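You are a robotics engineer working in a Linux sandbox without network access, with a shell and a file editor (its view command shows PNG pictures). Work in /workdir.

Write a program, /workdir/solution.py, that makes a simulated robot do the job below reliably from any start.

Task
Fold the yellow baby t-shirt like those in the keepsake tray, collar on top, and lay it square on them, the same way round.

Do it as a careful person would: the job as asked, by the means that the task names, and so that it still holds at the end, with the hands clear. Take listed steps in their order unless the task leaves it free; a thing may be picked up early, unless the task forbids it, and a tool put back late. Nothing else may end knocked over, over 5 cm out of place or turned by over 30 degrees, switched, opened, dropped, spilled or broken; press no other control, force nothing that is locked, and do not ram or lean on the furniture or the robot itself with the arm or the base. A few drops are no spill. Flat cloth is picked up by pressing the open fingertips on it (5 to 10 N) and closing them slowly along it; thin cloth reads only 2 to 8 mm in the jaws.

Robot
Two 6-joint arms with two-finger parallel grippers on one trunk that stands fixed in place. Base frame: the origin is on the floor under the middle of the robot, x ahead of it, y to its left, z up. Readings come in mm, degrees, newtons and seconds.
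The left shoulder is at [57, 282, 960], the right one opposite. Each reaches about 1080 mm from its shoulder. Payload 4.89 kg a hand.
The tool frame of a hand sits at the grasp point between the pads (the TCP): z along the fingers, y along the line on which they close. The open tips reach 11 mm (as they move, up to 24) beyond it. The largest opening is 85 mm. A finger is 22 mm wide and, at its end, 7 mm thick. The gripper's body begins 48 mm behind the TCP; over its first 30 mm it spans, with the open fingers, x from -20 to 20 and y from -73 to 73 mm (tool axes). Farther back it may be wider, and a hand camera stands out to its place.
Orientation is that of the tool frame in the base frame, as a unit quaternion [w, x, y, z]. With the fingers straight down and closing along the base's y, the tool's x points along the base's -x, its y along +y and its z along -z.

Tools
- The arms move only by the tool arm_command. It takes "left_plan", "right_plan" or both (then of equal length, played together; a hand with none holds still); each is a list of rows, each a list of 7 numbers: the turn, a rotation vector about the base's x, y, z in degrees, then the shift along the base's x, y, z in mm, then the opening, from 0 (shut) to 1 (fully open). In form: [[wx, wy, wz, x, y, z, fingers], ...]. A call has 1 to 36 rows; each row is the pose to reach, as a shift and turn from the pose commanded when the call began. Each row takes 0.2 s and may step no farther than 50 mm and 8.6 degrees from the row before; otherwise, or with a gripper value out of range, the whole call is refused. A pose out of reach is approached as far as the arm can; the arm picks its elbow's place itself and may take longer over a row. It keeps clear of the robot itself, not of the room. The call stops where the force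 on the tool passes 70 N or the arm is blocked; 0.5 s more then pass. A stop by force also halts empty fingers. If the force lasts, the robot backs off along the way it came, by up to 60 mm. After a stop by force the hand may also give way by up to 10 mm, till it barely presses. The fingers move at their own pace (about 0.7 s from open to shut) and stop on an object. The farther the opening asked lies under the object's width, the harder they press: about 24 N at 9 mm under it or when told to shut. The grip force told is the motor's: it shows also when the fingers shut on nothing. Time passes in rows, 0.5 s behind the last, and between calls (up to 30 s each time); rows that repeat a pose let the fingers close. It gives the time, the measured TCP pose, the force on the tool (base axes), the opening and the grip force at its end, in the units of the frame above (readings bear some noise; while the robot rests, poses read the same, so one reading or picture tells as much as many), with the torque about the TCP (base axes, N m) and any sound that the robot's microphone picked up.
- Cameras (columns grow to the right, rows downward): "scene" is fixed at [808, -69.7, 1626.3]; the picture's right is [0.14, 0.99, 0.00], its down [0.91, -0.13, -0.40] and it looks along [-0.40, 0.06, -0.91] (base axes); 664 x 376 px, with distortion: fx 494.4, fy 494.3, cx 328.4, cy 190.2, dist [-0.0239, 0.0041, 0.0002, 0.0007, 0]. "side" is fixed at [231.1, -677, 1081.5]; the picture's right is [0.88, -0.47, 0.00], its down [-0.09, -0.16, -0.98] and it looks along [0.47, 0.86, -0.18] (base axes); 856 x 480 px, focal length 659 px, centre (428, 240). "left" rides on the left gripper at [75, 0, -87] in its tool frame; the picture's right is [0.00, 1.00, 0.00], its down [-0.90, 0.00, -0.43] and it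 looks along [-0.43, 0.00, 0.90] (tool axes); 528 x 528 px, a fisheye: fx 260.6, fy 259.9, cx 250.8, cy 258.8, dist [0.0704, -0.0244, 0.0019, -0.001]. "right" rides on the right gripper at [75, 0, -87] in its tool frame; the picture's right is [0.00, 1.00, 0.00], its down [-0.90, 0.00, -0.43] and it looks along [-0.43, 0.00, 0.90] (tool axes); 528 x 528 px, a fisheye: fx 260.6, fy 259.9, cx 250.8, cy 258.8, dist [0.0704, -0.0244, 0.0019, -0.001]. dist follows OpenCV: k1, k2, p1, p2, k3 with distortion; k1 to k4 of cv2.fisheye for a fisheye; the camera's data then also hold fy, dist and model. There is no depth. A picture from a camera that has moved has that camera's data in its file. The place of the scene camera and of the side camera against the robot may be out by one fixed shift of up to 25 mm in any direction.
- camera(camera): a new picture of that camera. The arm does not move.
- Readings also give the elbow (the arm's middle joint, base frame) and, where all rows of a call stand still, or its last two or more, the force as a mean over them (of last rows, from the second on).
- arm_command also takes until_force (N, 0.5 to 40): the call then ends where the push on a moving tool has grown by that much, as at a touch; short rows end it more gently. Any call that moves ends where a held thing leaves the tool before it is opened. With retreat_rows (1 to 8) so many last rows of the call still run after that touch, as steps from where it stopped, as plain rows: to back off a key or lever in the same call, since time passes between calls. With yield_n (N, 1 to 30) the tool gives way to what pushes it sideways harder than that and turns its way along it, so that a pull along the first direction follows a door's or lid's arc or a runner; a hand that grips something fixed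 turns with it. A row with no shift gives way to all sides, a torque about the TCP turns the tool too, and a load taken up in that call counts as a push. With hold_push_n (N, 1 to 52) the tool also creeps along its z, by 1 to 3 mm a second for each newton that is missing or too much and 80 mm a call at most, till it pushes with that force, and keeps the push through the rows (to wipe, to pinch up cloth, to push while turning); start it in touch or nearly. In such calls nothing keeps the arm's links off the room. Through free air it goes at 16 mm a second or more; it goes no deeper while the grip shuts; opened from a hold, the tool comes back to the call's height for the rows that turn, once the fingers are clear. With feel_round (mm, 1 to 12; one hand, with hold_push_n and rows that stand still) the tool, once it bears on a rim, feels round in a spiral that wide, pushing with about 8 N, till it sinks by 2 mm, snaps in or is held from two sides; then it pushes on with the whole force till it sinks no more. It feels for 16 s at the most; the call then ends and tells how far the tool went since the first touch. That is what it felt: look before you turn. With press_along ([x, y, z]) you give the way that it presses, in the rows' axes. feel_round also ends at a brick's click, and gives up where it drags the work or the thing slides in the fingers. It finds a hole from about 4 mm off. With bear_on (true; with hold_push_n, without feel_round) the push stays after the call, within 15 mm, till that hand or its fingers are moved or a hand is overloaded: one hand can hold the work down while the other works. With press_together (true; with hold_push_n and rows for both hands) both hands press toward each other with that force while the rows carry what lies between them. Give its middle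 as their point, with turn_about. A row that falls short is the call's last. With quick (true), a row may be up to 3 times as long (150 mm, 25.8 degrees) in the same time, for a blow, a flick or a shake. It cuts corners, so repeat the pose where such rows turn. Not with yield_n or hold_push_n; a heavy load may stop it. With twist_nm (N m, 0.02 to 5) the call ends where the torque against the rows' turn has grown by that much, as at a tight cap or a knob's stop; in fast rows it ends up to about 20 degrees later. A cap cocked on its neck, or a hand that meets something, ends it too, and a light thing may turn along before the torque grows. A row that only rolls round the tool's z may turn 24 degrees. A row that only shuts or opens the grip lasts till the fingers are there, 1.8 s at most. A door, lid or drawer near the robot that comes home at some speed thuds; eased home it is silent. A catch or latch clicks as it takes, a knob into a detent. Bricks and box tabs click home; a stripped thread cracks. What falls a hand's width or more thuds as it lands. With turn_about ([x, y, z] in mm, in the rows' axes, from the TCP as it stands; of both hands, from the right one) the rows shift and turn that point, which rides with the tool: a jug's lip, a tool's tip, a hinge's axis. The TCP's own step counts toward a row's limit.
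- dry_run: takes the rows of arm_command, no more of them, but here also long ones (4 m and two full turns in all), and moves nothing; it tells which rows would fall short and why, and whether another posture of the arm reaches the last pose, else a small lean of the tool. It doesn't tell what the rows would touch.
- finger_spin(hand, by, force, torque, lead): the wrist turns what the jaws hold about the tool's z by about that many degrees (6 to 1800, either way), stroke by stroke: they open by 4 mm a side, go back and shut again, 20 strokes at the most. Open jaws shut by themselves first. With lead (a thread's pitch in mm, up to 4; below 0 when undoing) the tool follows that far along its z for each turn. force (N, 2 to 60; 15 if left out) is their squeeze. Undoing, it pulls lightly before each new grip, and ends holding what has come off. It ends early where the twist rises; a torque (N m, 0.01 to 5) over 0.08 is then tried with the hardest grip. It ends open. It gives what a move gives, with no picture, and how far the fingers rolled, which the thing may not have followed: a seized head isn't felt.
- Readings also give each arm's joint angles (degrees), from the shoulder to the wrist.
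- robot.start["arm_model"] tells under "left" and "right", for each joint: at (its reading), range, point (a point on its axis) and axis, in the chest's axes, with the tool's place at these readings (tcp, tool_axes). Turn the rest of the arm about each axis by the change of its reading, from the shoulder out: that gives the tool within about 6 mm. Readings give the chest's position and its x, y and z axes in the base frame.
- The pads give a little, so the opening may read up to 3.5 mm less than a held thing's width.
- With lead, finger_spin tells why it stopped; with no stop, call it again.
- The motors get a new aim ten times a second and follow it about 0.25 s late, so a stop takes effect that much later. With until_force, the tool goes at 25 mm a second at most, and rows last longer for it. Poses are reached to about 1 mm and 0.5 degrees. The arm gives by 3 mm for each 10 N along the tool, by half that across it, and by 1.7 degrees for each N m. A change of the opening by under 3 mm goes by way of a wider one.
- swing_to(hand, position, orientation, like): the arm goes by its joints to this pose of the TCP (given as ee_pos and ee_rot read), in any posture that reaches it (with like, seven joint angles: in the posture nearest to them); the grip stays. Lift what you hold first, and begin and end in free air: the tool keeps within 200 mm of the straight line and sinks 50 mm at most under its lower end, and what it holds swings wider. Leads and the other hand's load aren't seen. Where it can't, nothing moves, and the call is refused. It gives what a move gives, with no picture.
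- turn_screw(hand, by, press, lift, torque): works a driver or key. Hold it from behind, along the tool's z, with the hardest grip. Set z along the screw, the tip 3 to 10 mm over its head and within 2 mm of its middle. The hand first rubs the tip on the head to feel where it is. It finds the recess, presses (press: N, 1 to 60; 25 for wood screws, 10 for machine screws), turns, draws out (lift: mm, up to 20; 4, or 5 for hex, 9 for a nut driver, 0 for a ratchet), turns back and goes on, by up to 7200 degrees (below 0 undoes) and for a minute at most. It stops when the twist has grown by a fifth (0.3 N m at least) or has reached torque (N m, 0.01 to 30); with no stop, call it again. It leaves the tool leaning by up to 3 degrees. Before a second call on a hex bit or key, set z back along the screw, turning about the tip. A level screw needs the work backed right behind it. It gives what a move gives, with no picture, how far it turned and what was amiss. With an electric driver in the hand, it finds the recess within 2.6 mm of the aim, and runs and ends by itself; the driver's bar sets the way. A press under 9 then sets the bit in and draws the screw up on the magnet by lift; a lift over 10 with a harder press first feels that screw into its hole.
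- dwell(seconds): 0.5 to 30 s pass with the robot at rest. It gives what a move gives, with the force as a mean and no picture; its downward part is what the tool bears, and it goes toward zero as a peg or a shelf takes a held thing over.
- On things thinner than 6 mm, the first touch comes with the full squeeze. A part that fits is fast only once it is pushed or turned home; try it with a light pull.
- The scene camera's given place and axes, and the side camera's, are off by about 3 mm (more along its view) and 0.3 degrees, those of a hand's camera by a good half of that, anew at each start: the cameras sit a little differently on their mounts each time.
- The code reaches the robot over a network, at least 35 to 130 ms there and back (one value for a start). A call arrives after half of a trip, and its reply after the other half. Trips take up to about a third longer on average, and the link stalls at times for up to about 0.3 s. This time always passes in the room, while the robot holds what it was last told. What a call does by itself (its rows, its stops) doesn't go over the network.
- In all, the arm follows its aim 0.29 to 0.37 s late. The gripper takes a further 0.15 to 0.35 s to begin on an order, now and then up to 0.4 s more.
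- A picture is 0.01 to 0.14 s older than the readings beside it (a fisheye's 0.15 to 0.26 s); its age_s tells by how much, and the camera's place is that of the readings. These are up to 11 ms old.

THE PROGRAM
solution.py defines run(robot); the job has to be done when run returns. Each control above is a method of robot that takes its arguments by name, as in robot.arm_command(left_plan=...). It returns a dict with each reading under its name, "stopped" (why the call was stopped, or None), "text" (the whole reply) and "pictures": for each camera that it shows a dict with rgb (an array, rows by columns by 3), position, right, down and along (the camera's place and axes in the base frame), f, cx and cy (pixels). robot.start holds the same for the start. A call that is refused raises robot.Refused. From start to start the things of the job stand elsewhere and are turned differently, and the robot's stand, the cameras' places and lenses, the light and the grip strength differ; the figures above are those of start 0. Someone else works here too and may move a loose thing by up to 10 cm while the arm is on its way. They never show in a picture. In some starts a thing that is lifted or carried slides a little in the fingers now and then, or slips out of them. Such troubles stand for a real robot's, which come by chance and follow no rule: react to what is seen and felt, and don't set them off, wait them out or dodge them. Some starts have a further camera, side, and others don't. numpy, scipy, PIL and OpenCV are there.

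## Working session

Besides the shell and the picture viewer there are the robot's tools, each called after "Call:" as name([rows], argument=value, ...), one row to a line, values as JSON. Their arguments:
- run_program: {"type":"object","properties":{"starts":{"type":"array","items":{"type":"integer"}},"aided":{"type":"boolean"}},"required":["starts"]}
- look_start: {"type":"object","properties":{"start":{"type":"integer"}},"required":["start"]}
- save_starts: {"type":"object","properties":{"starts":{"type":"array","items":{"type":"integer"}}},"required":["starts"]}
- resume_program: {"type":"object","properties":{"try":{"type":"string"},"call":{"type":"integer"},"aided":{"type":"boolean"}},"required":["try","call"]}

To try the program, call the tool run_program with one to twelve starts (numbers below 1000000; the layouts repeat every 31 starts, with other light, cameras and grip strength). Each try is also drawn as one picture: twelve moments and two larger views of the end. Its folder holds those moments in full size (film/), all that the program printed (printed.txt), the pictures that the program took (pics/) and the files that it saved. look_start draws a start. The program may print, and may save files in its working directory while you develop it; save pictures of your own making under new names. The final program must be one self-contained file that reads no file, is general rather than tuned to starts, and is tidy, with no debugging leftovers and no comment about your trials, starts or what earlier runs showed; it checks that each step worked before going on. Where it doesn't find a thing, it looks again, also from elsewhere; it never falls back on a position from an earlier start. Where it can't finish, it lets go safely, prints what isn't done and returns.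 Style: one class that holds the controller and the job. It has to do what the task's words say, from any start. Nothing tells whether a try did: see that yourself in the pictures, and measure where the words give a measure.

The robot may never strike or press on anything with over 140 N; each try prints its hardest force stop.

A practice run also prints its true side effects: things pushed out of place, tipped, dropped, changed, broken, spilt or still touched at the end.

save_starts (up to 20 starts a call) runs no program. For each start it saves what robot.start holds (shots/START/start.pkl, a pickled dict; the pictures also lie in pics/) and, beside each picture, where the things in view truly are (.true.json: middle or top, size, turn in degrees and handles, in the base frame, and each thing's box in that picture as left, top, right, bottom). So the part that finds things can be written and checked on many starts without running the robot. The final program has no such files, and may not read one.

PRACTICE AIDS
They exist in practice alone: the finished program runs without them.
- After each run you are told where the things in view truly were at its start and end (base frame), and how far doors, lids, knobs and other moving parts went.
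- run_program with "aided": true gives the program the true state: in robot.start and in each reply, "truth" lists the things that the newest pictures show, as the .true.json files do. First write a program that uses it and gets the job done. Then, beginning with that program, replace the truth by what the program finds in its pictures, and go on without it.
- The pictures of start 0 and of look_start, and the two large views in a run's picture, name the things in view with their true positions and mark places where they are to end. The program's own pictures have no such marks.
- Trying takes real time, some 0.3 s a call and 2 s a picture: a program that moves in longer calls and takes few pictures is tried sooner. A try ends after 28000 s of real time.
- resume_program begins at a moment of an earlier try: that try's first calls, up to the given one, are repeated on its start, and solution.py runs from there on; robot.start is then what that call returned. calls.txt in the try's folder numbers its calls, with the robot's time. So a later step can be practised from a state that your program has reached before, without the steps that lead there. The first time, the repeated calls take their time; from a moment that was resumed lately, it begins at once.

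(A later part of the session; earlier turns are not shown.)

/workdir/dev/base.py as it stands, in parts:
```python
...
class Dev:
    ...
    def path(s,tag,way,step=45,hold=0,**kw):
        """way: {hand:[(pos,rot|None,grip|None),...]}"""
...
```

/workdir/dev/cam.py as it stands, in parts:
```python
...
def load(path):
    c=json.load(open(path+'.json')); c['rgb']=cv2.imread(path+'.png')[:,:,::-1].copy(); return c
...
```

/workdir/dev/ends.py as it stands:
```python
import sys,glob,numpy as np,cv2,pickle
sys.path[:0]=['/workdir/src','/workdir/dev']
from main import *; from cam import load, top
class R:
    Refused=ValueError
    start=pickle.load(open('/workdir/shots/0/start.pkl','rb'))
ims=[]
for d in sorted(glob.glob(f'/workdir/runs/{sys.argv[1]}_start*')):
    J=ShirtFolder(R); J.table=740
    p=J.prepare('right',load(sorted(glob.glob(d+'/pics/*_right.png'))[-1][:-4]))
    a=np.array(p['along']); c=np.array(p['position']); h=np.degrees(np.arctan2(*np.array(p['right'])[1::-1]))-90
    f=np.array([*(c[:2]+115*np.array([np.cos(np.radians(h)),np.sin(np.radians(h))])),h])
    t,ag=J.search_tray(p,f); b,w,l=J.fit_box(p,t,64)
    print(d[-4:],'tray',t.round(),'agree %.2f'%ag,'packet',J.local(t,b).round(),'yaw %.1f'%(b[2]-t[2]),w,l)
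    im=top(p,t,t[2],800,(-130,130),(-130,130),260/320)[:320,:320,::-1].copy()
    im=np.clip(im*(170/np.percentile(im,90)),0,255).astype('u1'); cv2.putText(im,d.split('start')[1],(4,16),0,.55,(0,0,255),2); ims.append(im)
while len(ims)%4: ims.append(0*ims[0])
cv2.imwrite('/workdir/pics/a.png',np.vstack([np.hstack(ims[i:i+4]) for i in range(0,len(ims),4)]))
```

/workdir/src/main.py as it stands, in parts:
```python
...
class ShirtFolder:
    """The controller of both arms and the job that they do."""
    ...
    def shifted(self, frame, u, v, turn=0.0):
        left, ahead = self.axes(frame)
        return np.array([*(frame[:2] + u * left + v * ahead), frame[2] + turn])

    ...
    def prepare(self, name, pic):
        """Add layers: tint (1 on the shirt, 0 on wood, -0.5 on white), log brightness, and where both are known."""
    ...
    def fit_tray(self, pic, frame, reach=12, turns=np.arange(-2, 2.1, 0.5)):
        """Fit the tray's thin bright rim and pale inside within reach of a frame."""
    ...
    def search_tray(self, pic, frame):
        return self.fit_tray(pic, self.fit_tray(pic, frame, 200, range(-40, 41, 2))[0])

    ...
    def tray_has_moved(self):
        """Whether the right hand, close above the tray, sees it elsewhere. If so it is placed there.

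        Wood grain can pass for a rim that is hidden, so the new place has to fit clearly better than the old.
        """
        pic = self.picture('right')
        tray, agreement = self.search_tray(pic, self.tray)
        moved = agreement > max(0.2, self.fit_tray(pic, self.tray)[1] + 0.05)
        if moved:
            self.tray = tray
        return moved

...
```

View /workdir/pics/a.png

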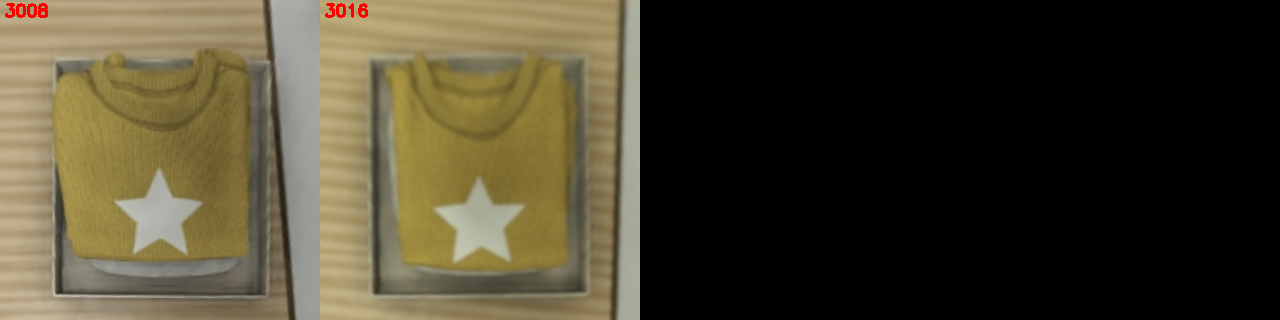

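```bash
cd /workdir && cp src/main.py solution.py && cat > dev/r3.py <<'EOF'
import sys,glob,os,numpy as np,cv2,pickle
sys.path[:0]=['/workdir/src','/workdir/dev']
from main import *; from cam import load, top
from multiprocessing import Pool
cv2.setNumThreads(1)
class R:
    Refused=ValueError
    start=pickle.load(open('/workdir/shots/0/start.pkl','rb'))
def one(d):
    J=ShirtFolder(R); J.table=740; out=[]; tray=None; rng=np.random.default_rng(int(d[-4:]))
    for f in sorted(glob.glob(d+'/pics/*_right.png'))[1:]:
        n=int(os.path.basename(f)[:3]); pair=os.path.exists(f'{d}/pics/{n-1:03d}_left.png')
        p=J.prepare('right',load(f[:-4])); c=np.array(p['position'])
        if pair:
            if c[2]>1060:
                h=np.degrees(np.arctan2(*np.array(p['right'])[1::-1]))-90
                t,ag=J.search_tray(p,np.array([*(c[:2]+115*np.array([np.cos(np.radians(h)),np.sin(np.radians(h))])),h]))
                if ag>.2: tray=t
            continue
        t,ag=J.search_tray(p,tray); old=J.fit_tray(p,tray)[1]
        fake=[]
        for k in range(6):
            a=rng.uniform(0,6.3); g=J.shifted(tray,*(rng.uniform(30,100)*np.array([np.cos(a),np.sin(a)])),rng.uniform(-8,8))
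            fake.append(ag-J.fit_tray(p,g)[1])
        out.append('%s #%d z%4.0f best %.2f old %.2f gain %.2f off %3.0f | gain if moved: min %.2f med %.2f'%(d[-4:],n,c[2],ag,old,ag-old,np.linalg.norm((t-tray)[:2]),min(fake),np.median(fake)))
    return out
D=sum([sorted(glob.glob(f'/workdir/runs/{r}_start*')) for r in sys.argv[1:]],[])
with Pool(4) as P:
    for o in P.map(one,D): print('\n'.join(o))
EOF
nproc; python3 dev/r3.py 023 026
```

```text
2
3007 #42 z1045 best 0.24 old 0.24 gain 0.00 off   2 | gain if moved: min 0.12 med 0.15
3007 #63 z1084 best 0.37 old 0.37 gain 0.00 off   3 | gain if moved: min 0.11 med 0.23
3007 #73 z1043 best 0.33 old 0.33 gain 0.00 off   3 | gain if moved: min 0.16 med 0.18

3009 #41 z1042 best 0.31 old 0.31 gain 0.00 off   4 | gain if moved: min 0.16 med 0.24
3009 #62 z1084 best 0.36 old 0.36 gain 0.00 off   0 | gain if moved: min 0.09 med 0.24
3009 #72 z1044 best 0.33 old 0.33 gain 0.00 off   4 | gain if moved: min 0.11 med 0.19
3010 #41 z1042 best 0.26 old 0.26 gain 0.00 off   4 | gain if moved: min 0.14 med 0.18
3010 #62 z1084 best 0.38 old 0.38 gain 0.00 off   6 | gain if moved: min 0.15 med 0.25
3010 #72 z1044 best 0.32 old 0.32 gain 0.00 off   6 | gain if moved: min 0.13 med 0.18
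3011 #45 z1044 best 0.26 old 0.26 gain 0.00 off   2 | gain if moved: min 0.15 med 0.20
3011 #66 z1083 best 0.36 old 0.36 gain 0.00 off   2 | gain if moved: min 0.14 med 0.18
3011 #76 z1044 best 0.34 old 0.34 gain 0.00 off   3 | gain if moved: min 0.19 med 0.21
3012 #42 z1045 best 0.27 old 0.27 gain 0.00 off   3 | gain if moved: min 0.13 med 0.18
3012 #56 z 914 best 0.14 old 0.00 gain 0.14 off 169 | gain if moved: min 0.13 med 0.14
3012 #64 z1081 best 0.40 old 0.40 gain 0.00 off   2 | gain if moved: min 0.17 med 0.20
3012 #74 z1044 best 0.35 old 0.35 gain 0.00 off   2 | gain if moved: min 0.17 med 0.24
3013 #11 z 907 best 0.06 old 0.00 gain 0.06 off 262 | gain if moved: min 0.06 med 0.06
3013 #42 z1043 best 0.30 old 0.29 gain 0.00 off   2 | gain if moved: min 0.09 med 0.19
3013 #63 z1083 best 0.35 old 0.35 gain 0.00 off   0 | gain if moved: min 0.14 med 0.17
3013 #73 z1043 best 0.34 old 0.34 gain 0.00 off   3 | gain if moved: min 0.06 med 0.20
3014 #41 z1042 best 0.30 old 0.30 gain 0.00 off   3 | gain if moved: min 0.07 med 0.19
3014 #63 z1084 best 0.35 old 0.35 gain 0.00 off   3 | gain if moved: min 0.16 med 0.24
3014 #73 z1044 best 0.27 old 0.27 gain 0.00 off   4 | gain if moved: min 0.08 med 0.11
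3015 #28 z 903 best 0.08 old 0.00 gain 0.08 off 203 | gain if moved: min 0.08 med 0.08
3015 #42 z1044 best 0.20 old 0.20 gain 0.00 off   3 | gain if moved: min 0.07 med 0.11
3015 #63 z1083 best 0.30 old 0.30 gain 0.00 off   3 | gain if moved: min 0.15 med 0.18
3015 #73 z1044 best 0.38 old 0.38 gain 0.00 off   0 | gain if moved: min 0.21 med 0.26
3016 #42 z1044 best 0.29 old 0.29 gain 0.00 off   2 | gain if moved: min 0.20 med 0.23
3016 #64 z1082 best 0.29 old 0.29 gain -0.00 off   3 | gain if moved: min 0.14 med 0.18
3016 #74 z1043 best 0.33 old 0.33 gain 0.00 off   3 | gain if moved: min 0.14 med 0.18
3017 #40 z1044 best 0.23 old 0.23 gain 0.00 off   2 | gain if moved: min 0.06 med 0.17
3017 #62 z1085 best 0.38 old 0.38 gain 0.00 off   4 | gain if moved: min 0.23 med 0.26
3017 #72 z1044 best 0.37 old 0.37 gain 0.00 off   4 | gain if moved: min 0.17 med 0.20
3018 #11 z 909 best 0.06 old 0.00 gain 0.06 off 259 | gain if moved: min 0.05 med 0.06
3018 #41 z1040 best 0.29 old 0.29 gain 0.00 off   2 | gain if moved: min 0.10 med 0.18
3018 #62 z1082 best 0.26 old 0.26 gain 0.00 off   7 | gain if moved: min 0.04 med 0.12
3018 #73 z1044 best 0.32 old 0.32 gain 0.00 off   3 | gain if moved: min 0.13 med 0.16
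3008 #11 z 898 best 0.07 old 0.00 gain 0.07 off 270 | gain if moved: min 0.07 med 0.07
3008 #42 z1050 best 0.17 old 0.17 gain 0.00 off   2 | gain if moved: min 0.06 med 0.09
3008 #56 z 912 best 0.19 old 0.19 gain -0.00 off   9 | gain if moved: min 0.06 med 0.14
3008 #64 z1082 best 0.33 old 0.30 gain 0.02 off  22 | gain if moved: min 0.12 med 0.15
3008 #74 z1043 best 0.28 old 0.28 gain 0.00 off   4 | gain if moved: min 0.08 med 0.16
3016 #42 z1052 best 0.18 old 0.18 gain 0.00 off   4 | gain if moved: min 0.10 med 0.15
3016 #64 z1082 best 0.26 old 0.26 gain 0.00 off   2 | gain if moved: min 0.11 med 0.15
3016 #74 z1043 best 0.31 old 0.31 gain 0.00 off   4 | gain if moved: min 0.13 med 0.15
```

```bash
cd /workdir && sed -i 's/self.fit_tray(pic, self.tray)\[1\] + 0.05)/self.fit_tray(pic, self.tray)[1] + 0.07)/' src/main.py && cp src/main.py solution.py && python3 -m py_compile solution.py && diff src/main_023.py solution.py; md5sum solution.py
```

```text
116a117,127
>     @staticmethod
>     def leg(start, goal):
>         """The shift, the swing of the tool's axis and the roll about it from one pose to another.
> 
>         With the roll kept apart the wrist goes straight, and so stays within reach.
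>         """
>         _, _, z, w = (start[1].inv() * goal[1]).as_quat()
>         roll = np.array([0, 0, 2 * np.arctan2(np.copysign(1, w) * z, abs(w))])
>         swing = (goal[1] * Rotation.from_rotvec(-roll) * start[1].inv()).as_rotvec()
>         return goal[0] - start[0], swing, roll
> 
121,125c132,135
<             legs = [(track, place - track[-1][0], (rot * track[-1][1].inv()).as_rotvec(degrees=True))
<                     for track, (place, rot) in zip(tracks.values(), goals)]
<             count = 1 + int(max(max(np.linalg.norm(shift) / step, np.linalg.norm(turn) / 7.5)
<                                 for _, shift, turn in legs))
<             for track, shift, turn in legs:
---
>             legs = [self.leg(track[-1], goal) for track, goal in zip(tracks.values(), goals)]
>             count = 1 + int(max(max(np.linalg.norm(shift) / step, np.degrees(np.linalg.norm([swing, roll])) / 7.5)
>                                 for shift, swing, roll in legs))
>             for track, (shift, swing, roll) in zip(tracks.values(), legs):
127,128c137,138
<                 track += [(place + share * shift, Rotation.from_rotvec(share * turn, degrees=True) * rot)
<                           for share in np.arange(1, count + 1) / count]
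---
>                 track += [(place + t * shift, Rotation.from_rotvec(t * swing) * rot * Rotation.from_rotvec(t * roll))
>                           for t in np.arange(1, count + 1) / count]
428c438
<         moved = agreement > max(0.2, self.fit_tray(pic, self.tray)[1] + 0.05)
---
>         moved = agreement > max(0.2, self.fit_tray(pic, self.tray)[1] + 0.07)
558a569
>         To reach a far tray the hand pushes nearer to its front and leans more.
564c575,576
<             return self.pose(frame, side * (self.TRAY[0] + 15 + gap), offset, height, 90, 30, tips=0)
---
>             u = side * (self.TRAY[0] + 15 + gap)
>             return self.pose(frame, u, offset, height + 0.4 * (lean - 30), 90, lean, tips=0)
566,567c578,579
<         for offset in (0, -8, -16, -24):
<             if self.in_reach('right', [pose(tray, 20, 75)]):
---
>         for offset, lean in ((0, 30), (-8, 30), (-16, 30), (-16, 35), (-24, 35), (-24, 40), (-32, 40), (-40, 45)):
>             if self.in_reach('right', [pose(tray, 20 * side, 190), pose(tray, 20, 75)]):
9230ed2a94ec66f4475c0a66128c9275  solution.py
```

Call:
run_program(starts=[3019,3020,3021,3022,3023,3024,3025,3026,3027,3028,3029,3030])

```text
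start 3019: the program ran to its end; ended at 121 s after 63 calls; force stops 0; side effects: none; picture: runs/027_start3019/film.png
truly, at the start (base frame, mm): yellow baby t-shirt middle [680.0, 39.0, 742.0], its own corners (two of the hem, then the upper outer ends) [[456.0, 5.0, 742.0], [647.0, -185.0, 744.0], [890.0, -45.0, 743.0], [593.0, 249.0, 743.0]], the middle of its top edge [793.0, 154.0, 742.0], 100% lying open; folded cream baby top middle [907.0, -231.0, 774.0], turned -40.0 degrees; folded blue baby top middle [909.0, -222.0, 754.0], turned -41.0 degrees; cream keepsake tray middle [907.0, -226.0, 752.0], turned -40.0 degrees
truly, at the end (base frame, mm): yellow baby t-shirt middle [910.0, -231.0, 797.0], its own corners (two of the hem, then the upper outer ends) [[945.0, -131.0, 792.0], [1009.0, -185.0, 791.0], [897.0, -209.0, 797.0], [955.0, -244.0, 793.0]], the middle of its top edge [963.0, -173.0, 796.0], 27% lying open; folded cream baby top middle [914.0, -231.0, 774.0], turned -40.0 degrees; folded blue baby top middle [916.0, -224.0, 754.0], turned -42.0 degrees; cream keepsake tray middle [914.0, -227.0, 752.0], turned -41.0 degrees; green twine spool middle [1184.0, -244.0, 765.0], turned 135.0 degrees
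The shirt lies folded on the stack.

start 3020: the program ran to its end; ended at 128 s after 63 calls; force stops 0; side effects: none; picture: runs/027_start3020/film.png
truly, at the start (base frame, mm): yellow baby t-shirt middle [652.0, 58.0, 742.0], its own corners (two of the hem, then the upper outer ends) [[442.0, -24.0, 742.0], [670.0, -167.0, 744.0], [876.0, 21.0, 743.0], [522.0, 243.0, 743.0]], the middle of its top edge [738.0, 194.0, 742.0], 100% lying open; folded cream baby top middle [880.0, -249.0, 774.0], turned -38.0 degrees; folded blue baby top middle [880.0, -240.0, 754.0], turned -39.0 degrees; cream keepsake tray middle [880.0, -244.0, 752.0], turned -38.0 degrees
truly, at the end (base frame, mm): yellow baby t-shirt middle [877.0, -247.0, 798.0], its own corners (two of the hem, then the upper outer ends) [[897.0, -145.0, 787.0], [984.0, -202.0, 789.0], [861.0, -226.0, 796.0], [920.0, -259.0, 793.0]], the middle of its top edge [918.0, -182.0, 797.0], 28% lying open; folded cream baby top middle [883.0, -249.0, 774.0], turned -38.0 degrees; folded blue baby top middle [883.0, -240.0, 754.0], turned -39.0 degrees; cream keepsake tray middle [883.0, -244.0, 752.0], turned -39.0 degrees; green twine spool middle [1184.0, -244.0, 765.0], turned 135.0 degrees
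The shirt lies folded on the stack.

start 3021: the program ran to its end; ended at 127 s after 63 calls; force stops 0; side effects: none; picture: runs/027_start3021/film.png
truly, at the start (base frame, mm): yellow baby t-shirt middle [655.0, 70.0, 742.0], its own corners (two of the hem, then the upper outer ends) [[431.0, 36.0, 742.0], [622.0, -154.0, 744.0], [865.0, -16.0, 743.0], [569.0, 279.0, 743.0]], the middle of its top edge [769.0, 184.0, 742.0], 100% lying open; folded cream baby top middle [911.0, -219.0, 774.0], turned -43.0 degrees; folded blue baby top middle [915.0, -212.0, 754.0], turned -44.0 degrees; cream keepsake tray middle [912.0, -214.0, 752.0], turned -43.0 degrees
truly, at the end (base frame, mm): yellow baby t-shirt middle [909.0, -226.0, 797.0], its own corners (two of the hem, then the upper outer ends) [[945.0, -117.0, 793.0], [1011.0, -195.0, 797.0], [899.0, -210.0, 793.0], [940.0, -256.0, 793.0]], the middle of its top edge [965.0, -176.0, 801.0], 28% lying open; folded cream baby top middle [914.0, -221.0, 774.0], turned -42.0 degrees; folded blue baby top middle [917.0, -214.0, 754.0], turned -44.0 degrees; cream keepsake tray middle [914.0, -216.0, 752.0], turned -43.0 degrees; green twine spool middle [1220.0, -209.0, 765.0], turned 135.0 degrees
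The shirt lies folded on the stack.

start 3022: the program ran to its end; ended at 124 s after 64 calls; force stops 0; side effects: none; picture: runs/027_start3022/film.png
truly, at the start (base frame, mm): yellow baby t-shirt middle [661.0, 21.0, 742.0], its own corners (two of the hem, then the upper outer ends) [[435.0, 27.0, 742.0], [590.0, -193.0, 744.0], [853.0, -100.0, 743.0], [613.0, 243.0, 743.0]], the middle of its top edge [793.0, 114.0, 742.0], 100% lying open; folded cream baby top middle [933.0, -214.0, 774.0], turned -46.0 degrees; folded blue baby top middle [937.0, -211.0, 754.0], turned -47.0 degrees; cream keepsake tray middle [934.0, -209.0, 752.0], turned -47.0 degrees
truly, at the end (base frame, mm): yellow baby t-shirt middle [931.0, -214.0, 800.0], its own corners (two of the hem, then the upper outer ends) [[960.0, -111.0, 792.0], [1011.0, -189.0, 798.0], [919.0, -184.0, 798.0], [969.0, -220.0, 790.0]], the middle of its top edge [989.0, -154.0, 800.0], 26% lying open; folded cream baby top middle [937.0, -215.0, 774.0], turned -46.0 degrees; folded blue baby top middle [942.0, -211.0, 754.0], turned -47.0 degrees; cream keepsake tray middle [938.0, -210.0, 752.0], turned -47.0 degrees; green twine spool middle [1184.0, -244.0, 765.0], turned 135.0 degrees
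The shirt lies folded on the stack.

start 3023: the program ran to its end; ended at 134 s after 63 calls; force stops 0; side effects: none; picture: runs/027_start3023/film.png
truly, at the start (base frame, mm): yellow baby t-shirt middle [601.0, 107.0, 742.0], its own corners (two of the hem, then the upper outer ends) [[379.0, 63.0, 742.0], [578.0, -118.0, 744.0], [815.0, 31.0, 743.0], [506.0, 312.0, 743.0]], the middle of its top edge [710.0, 226.0, 742.0], 100% lying open; folded cream baby top middle [901.0, -177.0, 774.0], turned -42.0 degrees; folded blue baby top middle [905.0, -170.0, 754.0], turned -44.0 degrees; cream keepsake tray middle [902.0, -172.0, 752.0], turned -43.0 degrees
truly, at the end (base frame, mm): yellow baby t-shirt middle [899.0, -180.0, 800.0], its own corners (two of the hem, then the upper outer ends) [[931.0, -76.0, 791.0], [960.0, -149.0, 801.0], [897.0, -160.0, 797.0], [950.0, -205.0, 802.0]], the middle of its top edge [954.0, -121.0, 797.0], 25% lying open; folded cream baby top middle [903.0, -178.0, 774.0], turned -43.0 degrees; folded blue baby top middle [906.0, -172.0, 754.0], turned -45.0 degrees; cream keepsake tray middle [903.0, -173.0, 752.0], turned -44.0 degrees; green twine spool middle [1149.0, -209.0, 765.0], turned 135.0 degrees
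The shirt lies folded on the stack.

start 3024: the program ran to its end; ended at 134 s after 64 calls; force stops 0; side effects: none; picture: runs/027_start3024/film.png
truly, at the start (base frame, mm): yellow baby t-shirt middle [479.0, -345.0, 742.0], its own corners (two of the hem, then the upper outer ends) [[290.0, -220.0, 742.0], [304.0, -489.0, 744.0], [577.0, -549.0, 743.0], [555.0, -131.0, 743.0]], the middle of its top edge [639.0, -336.0, 742.0], 100% lying open; folded cream baby top middle [452.0, -698.0, 774.0], turned -80.0 degrees; folded blue baby top middle [459.0, -690.0, 754.0], turned -81.0 degrees; cream keepsake tray middle [456.0, -694.0, 752.0], turned -80.0 degrees
truly, at the end (base frame, mm): yellow baby t-shirt middle [451.0, -691.0, 799.0], its own corners (two of the hem, then the upper outer ends) [[543.0, -640.0, 789.0], [549.0, -739.0, 798.0], [455.0, -669.0, 802.0], [460.0, -689.0, 808.0]], the middle of its top edge [530.0, -679.0, 795.0], 26% lying open; folded cream baby top middle [458.0, -696.0, 774.0], turned -80.0 degrees; folded blue baby top middle [465.0, -689.0, 754.0], turned -82.0 degrees; cream keepsake tray middle [462.0, -693.0, 752.0], turned -81.0 degrees; green twine spool middle [665.0, -910.0, 765.0], turned 90.0 degrees
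The shirt lies folded on the stack.

start 3025: the program ran to its end; ended at 136 s after 63 calls; force stops 0; side effects: none; picture: runs/027_start3025/film.png
truly, at the start (base frame, mm): yellow baby t-shirt middle [588.0, 78.0, 742.0], its own corners (two of the hem, then the upper outer ends) [[370.0, 19.0, 742.0], [582.0, -148.0, 744.0], [807.0, 18.0, 743.0], [478.0, 277.0, 743.0]], the middle of its top edge [688.0, 205.0, 742.0], 100% lying open; folded cream baby top middle [846.0, -222.0, 774.0], turned -44.0 degrees; folded blue baby top middle [850.0, -217.0, 754.0], turned -45.0 degrees; cream keepsake tray middle [847.0, -218.0, 752.0], turned -44.0 degrees
truly, at the end (base frame, mm): yellow baby t-shirt middle [841.0, -225.0, 797.0], its own corners (two of the hem, then the upper outer ends) [[861.0, -101.0, 780.0], [941.0, -194.0, 795.0], [827.0, -204.0, 795.0], [892.0, -259.0, 797.0]], the middle of its top edge [889.0, -164.0, 792.0], 28% lying open; folded cream baby top middle [847.0, -224.0, 774.0], turned -44.0 degrees; folded blue baby top middle [851.0, -219.0, 754.0], turned -45.0 degrees; cream keepsake tray middle [848.0, -220.0, 752.0], turned -44.0 degrees; green twine spool middle [1149.0, -209.0, 765.0], turned 135.0 degrees
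The shirt lies folded on the stack.

start 3026: the program ran to its end; ended at 133 s after 63 calls; force stops 0; side effects: none; picture: runs/027_start3026/film.png
truly, at the start (base frame, mm): yellow baby t-shirt middle [473.0, -301.0, 742.0], its own corners (two of the hem, then the upper outer ends) [[314.0, -139.0, 742.0], [272.0, -405.0, 744.0], [526.0, -521.0, 743.0], [592.0, -108.0, 743.0]], the middle of its top edge [631.0, -326.0, 742.0], 100% lying open; folded cream baby top middle [429.0, -698.0, 774.0], turned -86.0 degrees; folded blue baby top middle [436.0, -695.0, 754.0], turned -87.0 degrees; cream keepsake tray middle [432.0, -695.0, 752.0], turned -87.0 degrees; green twine spool middle [665.0, -910.0, 765.0], turned 90.0 degrees
truly, at the end (base frame, mm): yellow baby t-shirt middle [423.0, -701.0, 800.0], its own corners (two of the hem, then the upper outer ends) [[522.0, -657.0, 792.0], [500.0, -731.0, 792.0], [434.0, -679.0, 801.0], [431.0, -736.0, 796.0]], the middle of its top edge [503.0, -700.0, 797.0], 25% lying open; folded cream baby top middle [428.0, -700.0, 774.0], turned -86.0 degrees; folded blue baby top middle [436.0, -697.0, 754.0], turned -88.0 degrees; cream keepsake tray middle [432.0, -696.0, 752.0], turned -87.0 degrees; green twine spool middle [665.0, -910.0, 765.0], turned 90.0 degrees
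The shirt lies folded on the stack.

start 3027: the program ran to its end; ended at 129 s after 63 calls; force stops 0; side effects: none; picture: runs/027_start3027/film.png
truly, at the start (base frame, mm): yellow baby t-shirt middle [676.0, -28.0, 742.0], its own corners (two of the hem, then the upper outer ends) [[452.0, -60.0, 742.0], [641.0, -251.0, 744.0], [886.0, -115.0, 743.0], [592.0, 182.0, 743.0]], the middle of its top edge [791.0, 85.0, 742.0], 100% lying open; folded cream baby top middle [943.0, -337.0, 774.0], turned -55.0 degrees; folded blue baby top middle [952.0, -339.0, 754.0], turned -57.0 degrees; cream keepsake tray middle [944.0, -332.0, 752.0], turned -56.0 degrees
truly, at the end (base frame, mm): yellow baby t-shirt middle [941.0, -341.0, 799.0], its own corners (two of the hem, then the upper outer ends) [[1006.0, -257.0, 798.0], [1030.0, -319.0, 808.0], [945.0, -322.0, 800.0], [973.0, -374.0, 794.0]], the middle of its top edge [1004.0, -292.0, 805.0], 26% lying open; folded cream baby top middle [942.0, -341.0, 774.0], turned -55.0 degrees; folded blue baby top middle [951.0, -343.0, 754.0], turned -57.0 degrees; cream keepsake tray middle [943.0, -336.0, 752.0], turned -56.0 degrees; green twine spool middle [1255.0, -315.0, 765.0], turned 135.0 degrees
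The shirt lies folded on the stack.

start 3028: the program ran to its end; ended at 126 s after 63 calls; force stops 0; side effects: none; picture: runs/027_start3028/film.png
truly, at the start (base frame, mm): yellow baby t-shirt middle [651.0, 18.0, 742.0], its own corners (two of the hem, then the upper outer ends) [[424.0, 13.0, 742.0], [588.0, -200.0, 744.0], [847.0, -94.0, 743.0], [592.0, 237.0, 743.0]], the middle of its top edge [778.0, 116.0, 742.0], 100% lying open; folded cream baby top middle [867.0, -253.0, 774.0], turned -39.0 degrees; folded blue baby top middle [869.0, -245.0, 754.0], turned -41.0 degrees; cream keepsake tray middle [868.0, -248.0, 752.0], turned -40.0 degrees
truly, at the end (base frame, mm): yellow baby t-shirt middle [860.0, -254.0, 799.0], its own corners (two of the hem, then the upper outer ends) [[900.0, -158.0, 788.0], [957.0, -211.0, 795.0], [847.0, -230.0, 799.0], [907.0, -280.0, 797.0]], the middle of its top edge [901.0, -190.0, 793.0], 27% lying open; folded cream baby top middle [869.0, -253.0, 774.0], turned -39.0 degrees; folded blue baby top middle [871.0, -245.0, 754.0], turned -41.0 degrees; cream keepsake tray middle [869.0, -248.0, 752.0], turned -40.0 degrees; green twine spool middle [1184.0, -244.0, 765.0], turned 135.0 degrees
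The shirt lies folded on the stack.

start 3029: the program ran to its end; ended at 123 s after 63 calls; force stops 0; side effects: none; picture: runs/027_start3029/film.png
truly, at the start (base frame, mm): yellow baby t-shirt middle [655.0, -19.0, 742.0], its own corners (two of the hem, then the upper outer ends) [[431.0, -52.0, 742.0], [621.0, -243.0, 744.0], [865.0, -106.0, 743.0], [570.0, 190.0, 743.0]], the middle of its top edge [769.0, 94.0, 742.0], 100% lying open; folded cream baby top middle [847.0, -302.0, 774.0], turned -44.0 degrees; folded blue baby top middle [851.0, -296.0, 754.0], turned -45.0 degrees; cream keepsake tray middle [848.0, -297.0, 752.0], turned -44.0 degrees
truly, at the end (base frame, mm): yellow baby t-shirt middle [845.0, -302.0, 799.0], its own corners (two of the hem, then the upper outer ends) [[892.0, -205.0, 793.0], [930.0, -254.0, 795.0], [840.0, -281.0, 801.0], [890.0, -330.0, 794.0]], the middle of its top edge [897.0, -244.0, 797.0], 26% lying open; folded cream baby top middle [848.0, -303.0, 774.0], turned -43.0 degrees; folded blue baby top middle [851.0, -298.0, 754.0], turned -45.0 degrees; cream keepsake tray middle [848.0, -299.0, 752.0], turned -44.0 degrees; green twine spool middle [1184.0, -244.0, 765.0], turned 135.0 degrees
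The shirt lies folded on the stack.

start 3030: the program ran to its end; ended at 127 s after 64 calls; force stops 0; side effects: none; picture: runs/027_start3030/film.png
truly, at the start (base frame, mm): yellow baby t-shirt middle [693.0, 37.0, 742.0], its own corners (two of the hem, then the upper outer ends) [[472.0, -11.0, 742.0], [674.0, -188.0, 744.0], [908.0, -35.0, 743.0], [594.0, 241.0, 743.0]], the middle of its top edge [799.0, 158.0, 742.0], 100% lying open
truly, at the end (base frame, mm): yellow baby t-shirt middle [904.0, -249.0, 797.0], its own corners (two of the hem, then the upper outer ends) [[956.0, -157.0, 792.0], [996.0, -207.0, 792.0], [883.0, -225.0, 797.0], [948.0, -273.0, 800.0]], the middle of its top edge [947.0, -187.0, 805.0], 28% lying open; folded cream baby top middle [909.0, -251.0, 774.0], turned -42.0 degrees; folded blue baby top middle [913.0, -244.0, 754.0], turned -44.0 degrees; cream keepsake tray middle [910.0, -246.0, 752.0], turned -43.0 degrees; green twine spool middle [1184.0, -244.0, 765.0], turned 135.0 degrees
The shirt lies folded on the stack.
```

```bash
cd /workdir && python3 dev/ends.py 027
```

```text
3019 tray [ 913. -229.   49.] agree 0.36 packet [0. 3.] yaw 1.9 156.0 170.0
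3020 tray [ 883. -244.   51.] agree 0.40 packet [2. 1.] yaw 1.9 164.0 166.0
3021 tray [ 915. -217.   47.] agree 0.37 packet [-3. -2.] yaw -3.1 164.0 174.0
3022 tray [ 937. -211.   43.] agree 0.36 packet [2. 2.] yaw 3.9 160.0 174.0
3023 tray [ 902. -174.   46.] agree 0.41 packet [-2.  4.] yaw 0.9 156.0 170.0
3024 tray [ 461. -689.    9.] agree 0.38 packet [1. 2.] yaw -1.7 152.0 178.0
3025 tray [ 847. -220.   45.] agree 0.35 packet [-0. -1.] yaw 2.3 164.0 170.0
3026 tray [ 432. -697.    3.] agree 0.40 packet [-4.  0.] yaw -1.6 144.0 174.0
3027 tray [ 944. -338.   34.] agree 0.35 packet [-2.  6.] yaw 0.7 150.0 176.0
3028 tray [ 868. -249.   49.] agree 0.41 packet [ 3. -3.] yaw 2.0 154.0 166.0
3029 tray [ 848. -298.   46.] agree 0.36 packet [1. 4.] yaw 1.2 152.0 170.0
3030 tray [ 910. -246.   47.] agree 0.34 packet [2. 7.] yaw 1.0 156.0 178.0
```

View /workdir/pics/a.png

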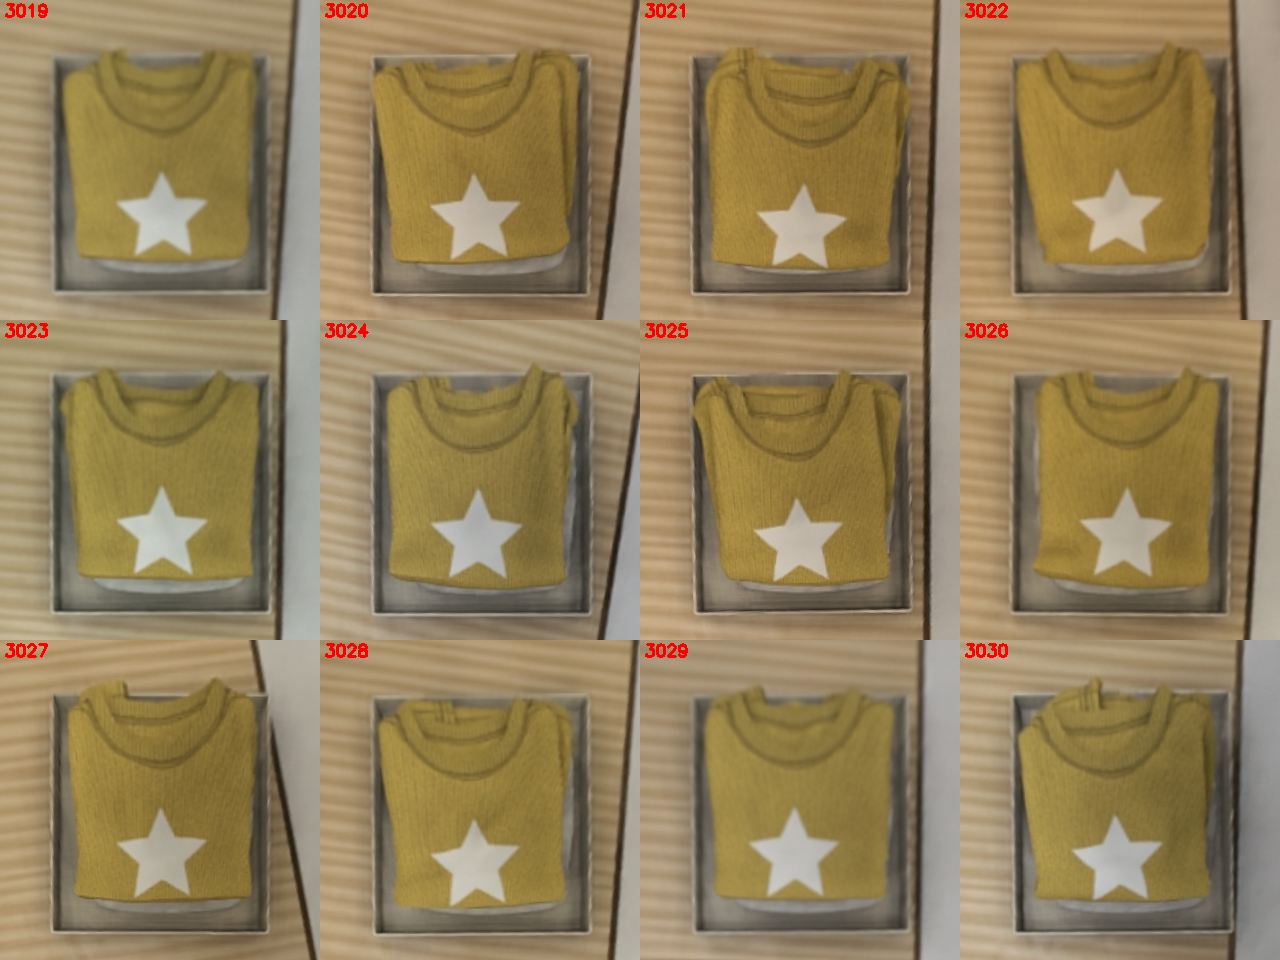

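Call:
run_program(starts=[3031,3032,3033,3034,3035,3036,3037,3038,3039,3040,3041,3042])

```text
start 3031: the program ran to its end; ended at 125 s after 63 calls; force stops 0; side effects: none; picture: runs/028_start3031/film.png
truly, at the start (base frame, mm): yellow baby t-shirt middle [596.0, 64.0, 742.0], its own corners (two of the hem, then the upper outer ends) [[370.0, 55.0, 742.0], [538.0, -155.0, 744.0], [795.0, -45.0, 743.0], [534.0, 282.0, 743.0]], the middle of its top edge [722.0, 164.0, 742.0], 100% lying open; folded cream baby top middle [913.0, -222.0, 774.0], turned -32.0 degrees; folded blue baby top middle [912.0, -212.0, 754.0], turned -33.0 degrees; cream keepsake tray middle [913.0, -217.0, 752.0], turned -32.0 degrees
truly, at the end (base frame, mm): yellow baby t-shirt middle [916.0, -220.0, 798.0], its own corners (two of the hem, then the upper outer ends) [[928.0, -113.0, 790.0], [1009.0, -173.0, 797.0], [920.0, -196.0, 803.0], [911.0, -195.0, 802.0]], the middle of its top edge [954.0, -153.0, 796.0], 29% lying open; folded cream baby top middle [919.0, -220.0, 774.0], turned -32.0 degrees; folded blue baby top middle [917.0, -210.0, 754.0], turned -33.0 degrees; cream keepsake tray middle [918.0, -215.0, 752.0], turned -32.0 degrees; green twine spool middle [1184.0, -244.0, 765.0], turned 135.0 degrees
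The shirt lies folded on the stack.

start 3032: the program ran to its end; ended at 120 s after 63 calls; force stops 0; side effects: none; picture: runs/028_start3032/film.png
truly, at the start (base frame, mm): yellow baby t-shirt middle [655.0, 131.0, 742.0], its own corners (two of the hem, then the upper outer ends) [[429.0, 118.0, 742.0], [601.0, -89.0, 744.0], [856.0, 27.0, 743.0], [588.0, 348.0, 743.0]], the middle of its top edge [778.0, 234.0, 742.0], 100% lying open
truly, at the end (base frame, mm): yellow baby t-shirt middle [897.0, -174.0, 799.0], its own corners (two of the hem, then the upper outer ends) [[936.0, -78.0, 794.0], [984.0, -137.0, 806.0], [887.0, -152.0, 798.0], [947.0, -206.0, 794.0]], the middle of its top edge [938.0, -106.0, 801.0], 25% lying open; folded cream baby top middle [902.0, -177.0, 774.0], turned -36.0 degrees; folded blue baby top middle [902.0, -168.0, 754.0], turned -38.0 degrees; cream keepsake tray middle [902.0, -173.0, 752.0], turned -37.0 degrees; green twine spool middle [1220.0, -138.0, 765.0], turned 135.0 degrees
The shirt lies folded on the stack.

start 3033: the program ran to its end; ended at 142 s after 63 calls; force stops 0; side effects: none; picture: runs/028_start3033/film.png
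truly, at the start (base frame, mm): yellow baby t-shirt middle [626.0, 47.0, 742.0], its own corners (two of the hem, then the upper outer ends) [[409.0, -19.0, 742.0], [625.0, -180.0, 744.0], [846.0, -8.0, 743.0], [511.0, 242.0, 743.0]], the middle of its top edge [722.0, 176.0, 742.0], 100% lying open; folded cream baby top middle [923.0, -223.0, 774.0], turned -50.0 degrees; folded blue baby top middle [929.0, -222.0, 754.0], turned -52.0 degrees; cream keepsake tray middle [924.0, -218.0, 752.0], turned -51.0 degrees
truly, at the end (base frame, mm): yellow baby t-shirt middle [918.0, -227.0, 797.0], its own corners (two of the hem, then the upper outer ends) [[970.0, -140.0, 794.0], [1018.0, -205.0, 799.0], [904.0, -190.0, 797.0], [947.0, -241.0, 791.0]], the middle of its top edge [976.0, -172.0, 800.0], 28% lying open; folded cream baby top middle [923.0, -225.0, 774.0], turned -50.0 degrees; folded blue baby top middle [929.0, -224.0, 754.0], turned -51.0 degrees; cream keepsake tray middle [924.0, -221.0, 752.0], turned -51.0 degrees; green twine spool middle [1184.0, -244.0, 765.0], turned 135.0 degrees
The shirt lies folded on the stack.

start 3034: the program ran to its end; ended at 126 s after 63 calls; force stops 0; side effects: none; picture: runs/028_start3034/film.png
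truly, at the start (base frame, mm): yellow baby t-shirt middle [630.0, 59.0, 742.0], its own corners (two of the hem, then the upper outer ends) [[404.0, 63.0, 742.0], [560.0, -156.0, 744.0], [823.0, -60.0, 743.0], [580.0, 280.0, 743.0]], the middle of its top edge [761.0, 153.0, 742.0], 100% lying open; folded cream baby top middle [862.0, -287.0, 774.0], turned -39.0 degrees; folded blue baby top middle [863.0, -279.0, 754.0], turned -40.0 degrees; cream keepsake tray middle [862.0, -283.0, 752.0], turned -40.0 degrees
truly, at the end (base frame, mm): yellow baby t-shirt middle [857.0, -287.0, 797.0], its own corners (two of the hem, then the upper outer ends) [[896.0, -193.0, 790.0], [966.0, -251.0, 798.0], [842.0, -265.0, 797.0], [892.0, -286.0, 790.0]], the middle of its top edge [906.0, -227.0, 803.0], 29% lying open; folded cream baby top middle [862.0, -289.0, 774.0], turned -39.0 degrees; folded blue baby top middle [863.0, -280.0, 754.0], turned -40.0 degrees; cream keepsake tray middle [862.0, -284.0, 752.0], turned -39.0 degrees; green twine spool middle [1184.0, -244.0, 765.0], turned 135.0 degrees
The shirt lies folded on the stack.

start 3035: the program ran to its end; ended at 121 s after 63 calls; force stops 0; side effects: none; picture: runs/028_start3035/film.png
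truly, at the start (base frame, mm): yellow baby t-shirt middle [645.0, 28.0, 742.0], its own corners (two of the hem, then the upper outer ends) [[420.0, 1.0, 742.0], [604.0, -195.0, 744.0], [852.0, -65.0, 743.0], [565.0, 240.0, 743.0]], the middle of its top edge [762.0, 138.0, 742.0], 100% lying open; folded cream baby top middle [910.0, -240.0, 774.0], turned -45.0 degrees; folded blue baby top middle [914.0, -236.0, 754.0], turned -46.0 degrees; cream keepsake tray middle [911.0, -235.0, 752.0], turned -45.0 degrees
truly, at the end (base frame, mm): yellow baby t-shirt middle [908.0, -243.0, 800.0], its own corners (two of the hem, then the upper outer ends) [[952.0, -146.0, 794.0], [1008.0, -219.0, 801.0], [904.0, -217.0, 801.0], [940.0, -267.0, 793.0]], the middle of its top edge [964.0, -185.0, 796.0], 26% lying open; folded cream baby top middle [912.0, -239.0, 774.0], turned -44.0 degrees; folded blue baby top middle [915.0, -235.0, 754.0], turned -46.0 degrees; cream keepsake tray middle [912.0, -235.0, 752.0], turned -45.0 degrees; green twine spool middle [1184.0, -244.0, 765.0], turned 135.0 degrees
The shirt lies folded on the stack.

start 3036: the program ran to its end; ended at 129 s after 64 calls; force stops 0; side effects: none; picture: runs/028_start3036/film.png
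truly, at the start (base frame, mm): yellow baby t-shirt middle [663.0, 51.0, 742.0], its own corners (two of the hem, then the upper outer ends) [[440.0, 9.0, 742.0], [637.0, -174.0, 744.0], [876.0, -27.0, 743.0], [569.0, 257.0, 743.0]], the middle of its top edge [772.0, 169.0, 742.0], 100% lying open; folded cream baby top middle [916.0, -253.0, 774.0], turned -44.0 degrees; folded blue baby top middle [919.0, -249.0, 754.0], turned -46.0 degrees; cream keepsake tray middle [916.0, -249.0, 752.0], turned -45.0 degrees
truly, at the end (base frame, mm): yellow baby t-shirt middle [911.0, -256.0, 799.0], its own corners (two of the hem, then the upper outer ends) [[953.0, -163.0, 792.0], [1003.0, -230.0, 798.0], [892.0, -227.0, 797.0], [957.0, -274.0, 799.0]], the middle of its top edge [961.0, -191.0, 799.0], 28% lying open; folded cream baby top middle [916.0, -258.0, 774.0], turned -44.0 degrees; folded blue baby top middle [920.0, -254.0, 754.0], turned -46.0 degrees; cream keepsake tray middle [917.0, -253.0, 752.0], turned -45.0 degrees; green twine spool middle [1184.0, -244.0, 765.0], turned 135.0 degrees
The shirt lies folded on the stack.

start 3037: the program ran to its end; ended at 124 s after 63 calls; force stops 0; side effects: none; picture: runs/028_start3037/film.png
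truly, at the start (base frame, mm): yellow baby t-shirt middle [658.0, 79.0, 742.0], its own corners (two of the hem, then the upper outer ends) [[432.0, 89.0, 742.0], [583.0, -134.0, 744.0], [848.0, -45.0, 743.0], [614.0, 301.0, 743.0]], the middle of its top edge [792.0, 169.0, 742.0], 100% lying open; folded cream baby top middle [866.0, -237.0, 774.0], turned -45.0 degrees; folded blue baby top middle [870.0, -233.0, 754.0], turned -46.0 degrees; cream keepsake tray middle [867.0, -233.0, 752.0], turned -46.0 degrees
truly, at the end (base frame, mm): yellow baby t-shirt middle [865.0, -239.0, 798.0], its own corners (two of the hem, then the upper outer ends) [[912.0, -144.0, 795.0], [968.0, -207.0, 798.0], [845.0, -205.0, 799.0], [906.0, -233.0, 792.0]], the middle of its top edge [917.0, -188.0, 805.0], 28% lying open; folded cream baby top middle [868.0, -239.0, 774.0], turned -45.0 degrees; folded blue baby top middle [872.0, -235.0, 754.0], turned -47.0 degrees; cream keepsake tray middle [869.0, -234.0, 752.0], turned -46.0 degrees
The shirt lies folded on the stack.

start 3038: the program ran to its end; ended at 129 s after 64 calls; force stops 0; side effects: none; picture: runs/028_start3038/film.png
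truly, at the start (base frame, mm): yellow baby t-shirt middle [641.0, 64.0, 742.0], its own corners (two of the hem, then the upper outer ends) [[418.0, 24.0, 742.0], [614.0, -161.0, 744.0], [853.0, -15.0, 743.0], [549.0, 271.0, 743.0]], the middle of its top edge [751.0, 181.0, 742.0], 100% lying open; folded cream baby top middle [877.0, -264.0, 774.0], turned -34.0 degrees; folded blue baby top middle [876.0, -254.0, 754.0], turned -36.0 degrees; cream keepsake tray middle [877.0, -259.0, 752.0], turned -35.0 degrees
truly, at the end (base frame, mm): yellow baby t-shirt middle [867.0, -265.0, 799.0], its own corners (two of the hem, then the upper outer ends) [[864.0, -152.0, 789.0], [945.0, -218.0, 796.0], [854.0, -243.0, 795.0], [914.0, -276.0, 797.0]], the middle of its top edge [918.0, -204.0, 798.0], 27% lying open; folded cream baby top middle [878.0, -260.0, 774.0], turned -35.0 degrees; folded blue baby top middle [877.0, -250.0, 754.0], turned -36.0 degrees; cream keepsake tray middle [878.0, -255.0, 752.0], turned -35.0 degrees; green twine spool middle [1184.0, -244.0, 765.0], turned 135.0 degrees
The shirt lies folded on the stack.

start 3039: the program ran to its end; ended at 129 s after 63 calls; force stops 0; side effects: none; picture: runs/028_start3039/film.png
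truly, at the start (base frame, mm): yellow baby t-shirt middle [689.0, 26.0, 742.0], its own corners (two of the hem, then the upper outer ends) [[464.0, 8.0, 742.0], [641.0, -195.0, 744.0], [893.0, -74.0, 743.0], [618.0, 241.0, 743.0]], the middle of its top edge [811.0, 131.0, 742.0], 100% lying open
truly, at the end (base frame, mm): yellow baby t-shirt middle [959.0, -249.0, 800.0], its own corners (two of the hem, then the upper outer ends) [[1008.0, -155.0, 789.0], [1062.0, -226.0, 793.0], [955.0, -223.0, 802.0], [998.0, -276.0, 799.0]], the middle of its top edge [1019.0, -195.0, 796.0], 25% lying open; folded cream baby top middle [964.0, -249.0, 774.0], turned -48.0 degrees; folded blue baby top middle [970.0, -247.0, 754.0], turned -50.0 degrees; cream keepsake tray middle [965.0, -244.0, 752.0], turned -49.0 degrees; green twine spool middle [1220.0, -279.0, 765.0], turned 135.0 degrees
The shirt lies folded on the stack.

start 3040: the program ran to its end; ended at 135 s after 64 calls; force stops 0; side effects: none; picture: runs/028_start3040/film.png
truly, at the start (base frame, mm): yellow baby t-shirt middle [634.0, 122.0, 742.0], its own corners (two of the hem, then the upper outer ends) [[407.0, 121.0, 742.0], [569.0, -94.0, 744.0], [829.0, 8.0, 743.0], [578.0, 342.0, 743.0]], the middle of its top edge [762.0, 219.0, 742.0], 100% lying open; folded cream baby top middle [900.0, -165.0, 774.0], turned -44.0 degrees; folded blue baby top middle [904.0, -160.0, 754.0], turned -45.0 degrees; cream keepsake tray middle [901.0, -161.0, 752.0], turned -44.0 degrees
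truly, at the end (base frame, mm): yellow baby t-shirt middle [894.0, -169.0, 798.0], its own corners (two of the hem, then the upper outer ends) [[937.0, -85.0, 792.0], [995.0, -136.0, 795.0], [885.0, -133.0, 803.0], [931.0, -165.0, 792.0]], the middle of its top edge [946.0, -112.0, 796.0], 27% lying open; folded cream baby top middle [900.0, -171.0, 774.0], turned -45.0 degrees; folded blue baby top middle [903.0, -166.0, 754.0], turned -46.0 degrees; cream keepsake tray middle [900.0, -166.0, 752.0], turned -45.0 degrees; green twine spool middle [1184.0, -173.0, 765.0], turned 135.0 degrees
The shirt lies folded on the stack.

start 3041: the program ran to its end; ended at 135 s after 63 calls; force stops 0; side effects: none; picture: runs/028_start3041/film.png
truly, at the start (base frame, mm): yellow baby t-shirt middle [688.0, -11.0, 742.0], its own corners (two of the hem, then the upper outer ends) [[462.0, -5.0, 742.0], [616.0, -226.0, 744.0], [880.0, -132.0, 743.0], [640.0, 210.0, 743.0]], the middle of its top edge [820.0, 81.0, 742.0], 100% lying open; folded cream baby top middle [960.0, -242.0, 774.0], turned -55.0 degrees; folded blue baby top middle [969.0, -244.0, 754.0], turned -56.0 degrees; cream keepsake tray middle [962.0, -238.0, 752.0], turned -55.0 degrees
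truly, at the end (base frame, mm): yellow baby t-shirt middle [953.0, -246.0, 798.0], its own corners (two of the hem, then the upper outer ends) [[1007.0, -161.0, 804.0], [1049.0, -217.0, 796.0], [948.0, -228.0, 796.0], [998.0, -272.0, 800.0]], the middle of its top edge [1017.0, -201.0, 800.0], 27% lying open; folded cream baby top middle [959.0, -246.0, 774.0], turned -54.0 degrees; folded blue baby top middle [967.0, -247.0, 754.0], turned -56.0 degrees; cream keepsake tray middle [960.0, -241.0, 752.0], turned -55.0 degrees; green twine spool middle [1220.0, -279.0, 765.0], turned 135.0 degrees
The shirt lies folded on the stack.

start 3042: the program ran to its end; ended at 127 s after 67 calls; force stops 0; side effects: none; picture: runs/028_start3042/film.png
truly, at the start (base frame, mm): yellow baby t-shirt middle [659.0, 58.0, 742.0], its own corners (two of the hem, then the upper outer ends) [[452.0, -36.0, 742.0], [688.0, -167.0, 744.0], [884.0, 32.0, 743.0], [519.0, 236.0, 743.0]], the middle of its top edge [737.0, 198.0, 742.0], 100% lying open; folded cream baby top middle [869.0, -265.0, 774.0], turned -55.0 degrees; folded blue baby top middle [878.0, -267.0, 754.0], turned -56.0 degrees; cream keepsake tray middle [871.0, -261.0, 752.0], turned -55.0 degrees
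truly, at the end (base frame, mm): yellow baby t-shirt middle [860.0, -266.0, 798.0], its own corners (two of the hem, then the upper outer ends) [[924.0, -178.0, 787.0], [966.0, -259.0, 802.0], [858.0, -247.0, 799.0], [908.0, -314.0, 800.0]], the middle of its top edge [919.0, -210.0, 797.0], 26% lying open; folded cream baby top middle [867.0, -269.0, 774.0], turned -54.0 degrees; folded blue baby top middle [875.0, -271.0, 754.0], turned -56.0 degrees; cream keepsake tray middle [868.0, -265.0, 752.0], turned -55.0 degrees; green twine spool middle [1184.0, -244.0, 765.0], turned 135.0 degrees
The shirt lies folded on the stack.
```

```bash
cd /workdir && python3 dev/ends.py 028
```

```text
3031 tray [ 919. -216.   57.] agree 0.32 packet [-0.  0.] yaw 3.5 172.0 178.0
3032 tray [ 901. -172.   53.] agree 0.35 packet [4. 7.] yaw 1.7 142.0 174.0
3033 tray [ 925. -221.   39.] agree 0.37 packet [-1. -1.] yaw 0.6 164.0 174.0
3034 tray [ 861. -283.   50.] agree 0.33 packet [1. 5.] yaw -2.2 166.0 174.0
3035 tray [ 914. -238.   45.] agree 0.37 packet [-2.  1.] yaw -1.4 146.0 172.0
3036 tray [ 917. -253.   45.] agree 0.24 packet [1. 4.] yaw 0.7 162.0 174.0
3037 tray [ 869. -236.   44.] agree 0.35 packet [1. 4.] yaw 2.7 170.0 178.0
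3038 tray [ 874. -258.   55.] agree 0.39 packet [ 5. -7.] yaw 5.9 170.0 174.0
3039 tray [ 964. -247.   41.] agree 0.44 packet [2. 3.] yaw 0.6 148.0 170.0
3040 tray [ 900. -168.   45.] agree 0.38 packet [ 3. -2.] yaw -0.1 162.0 166.0
3041 tray [ 958. -245.   35.] agree 0.35 packet [1. 1.] yaw 4.5 154.0 176.0
3042 tray [ 865. -265.   35.] agree 0.26 packet [2. 1.] yaw -1.2 154.0 176.0
```

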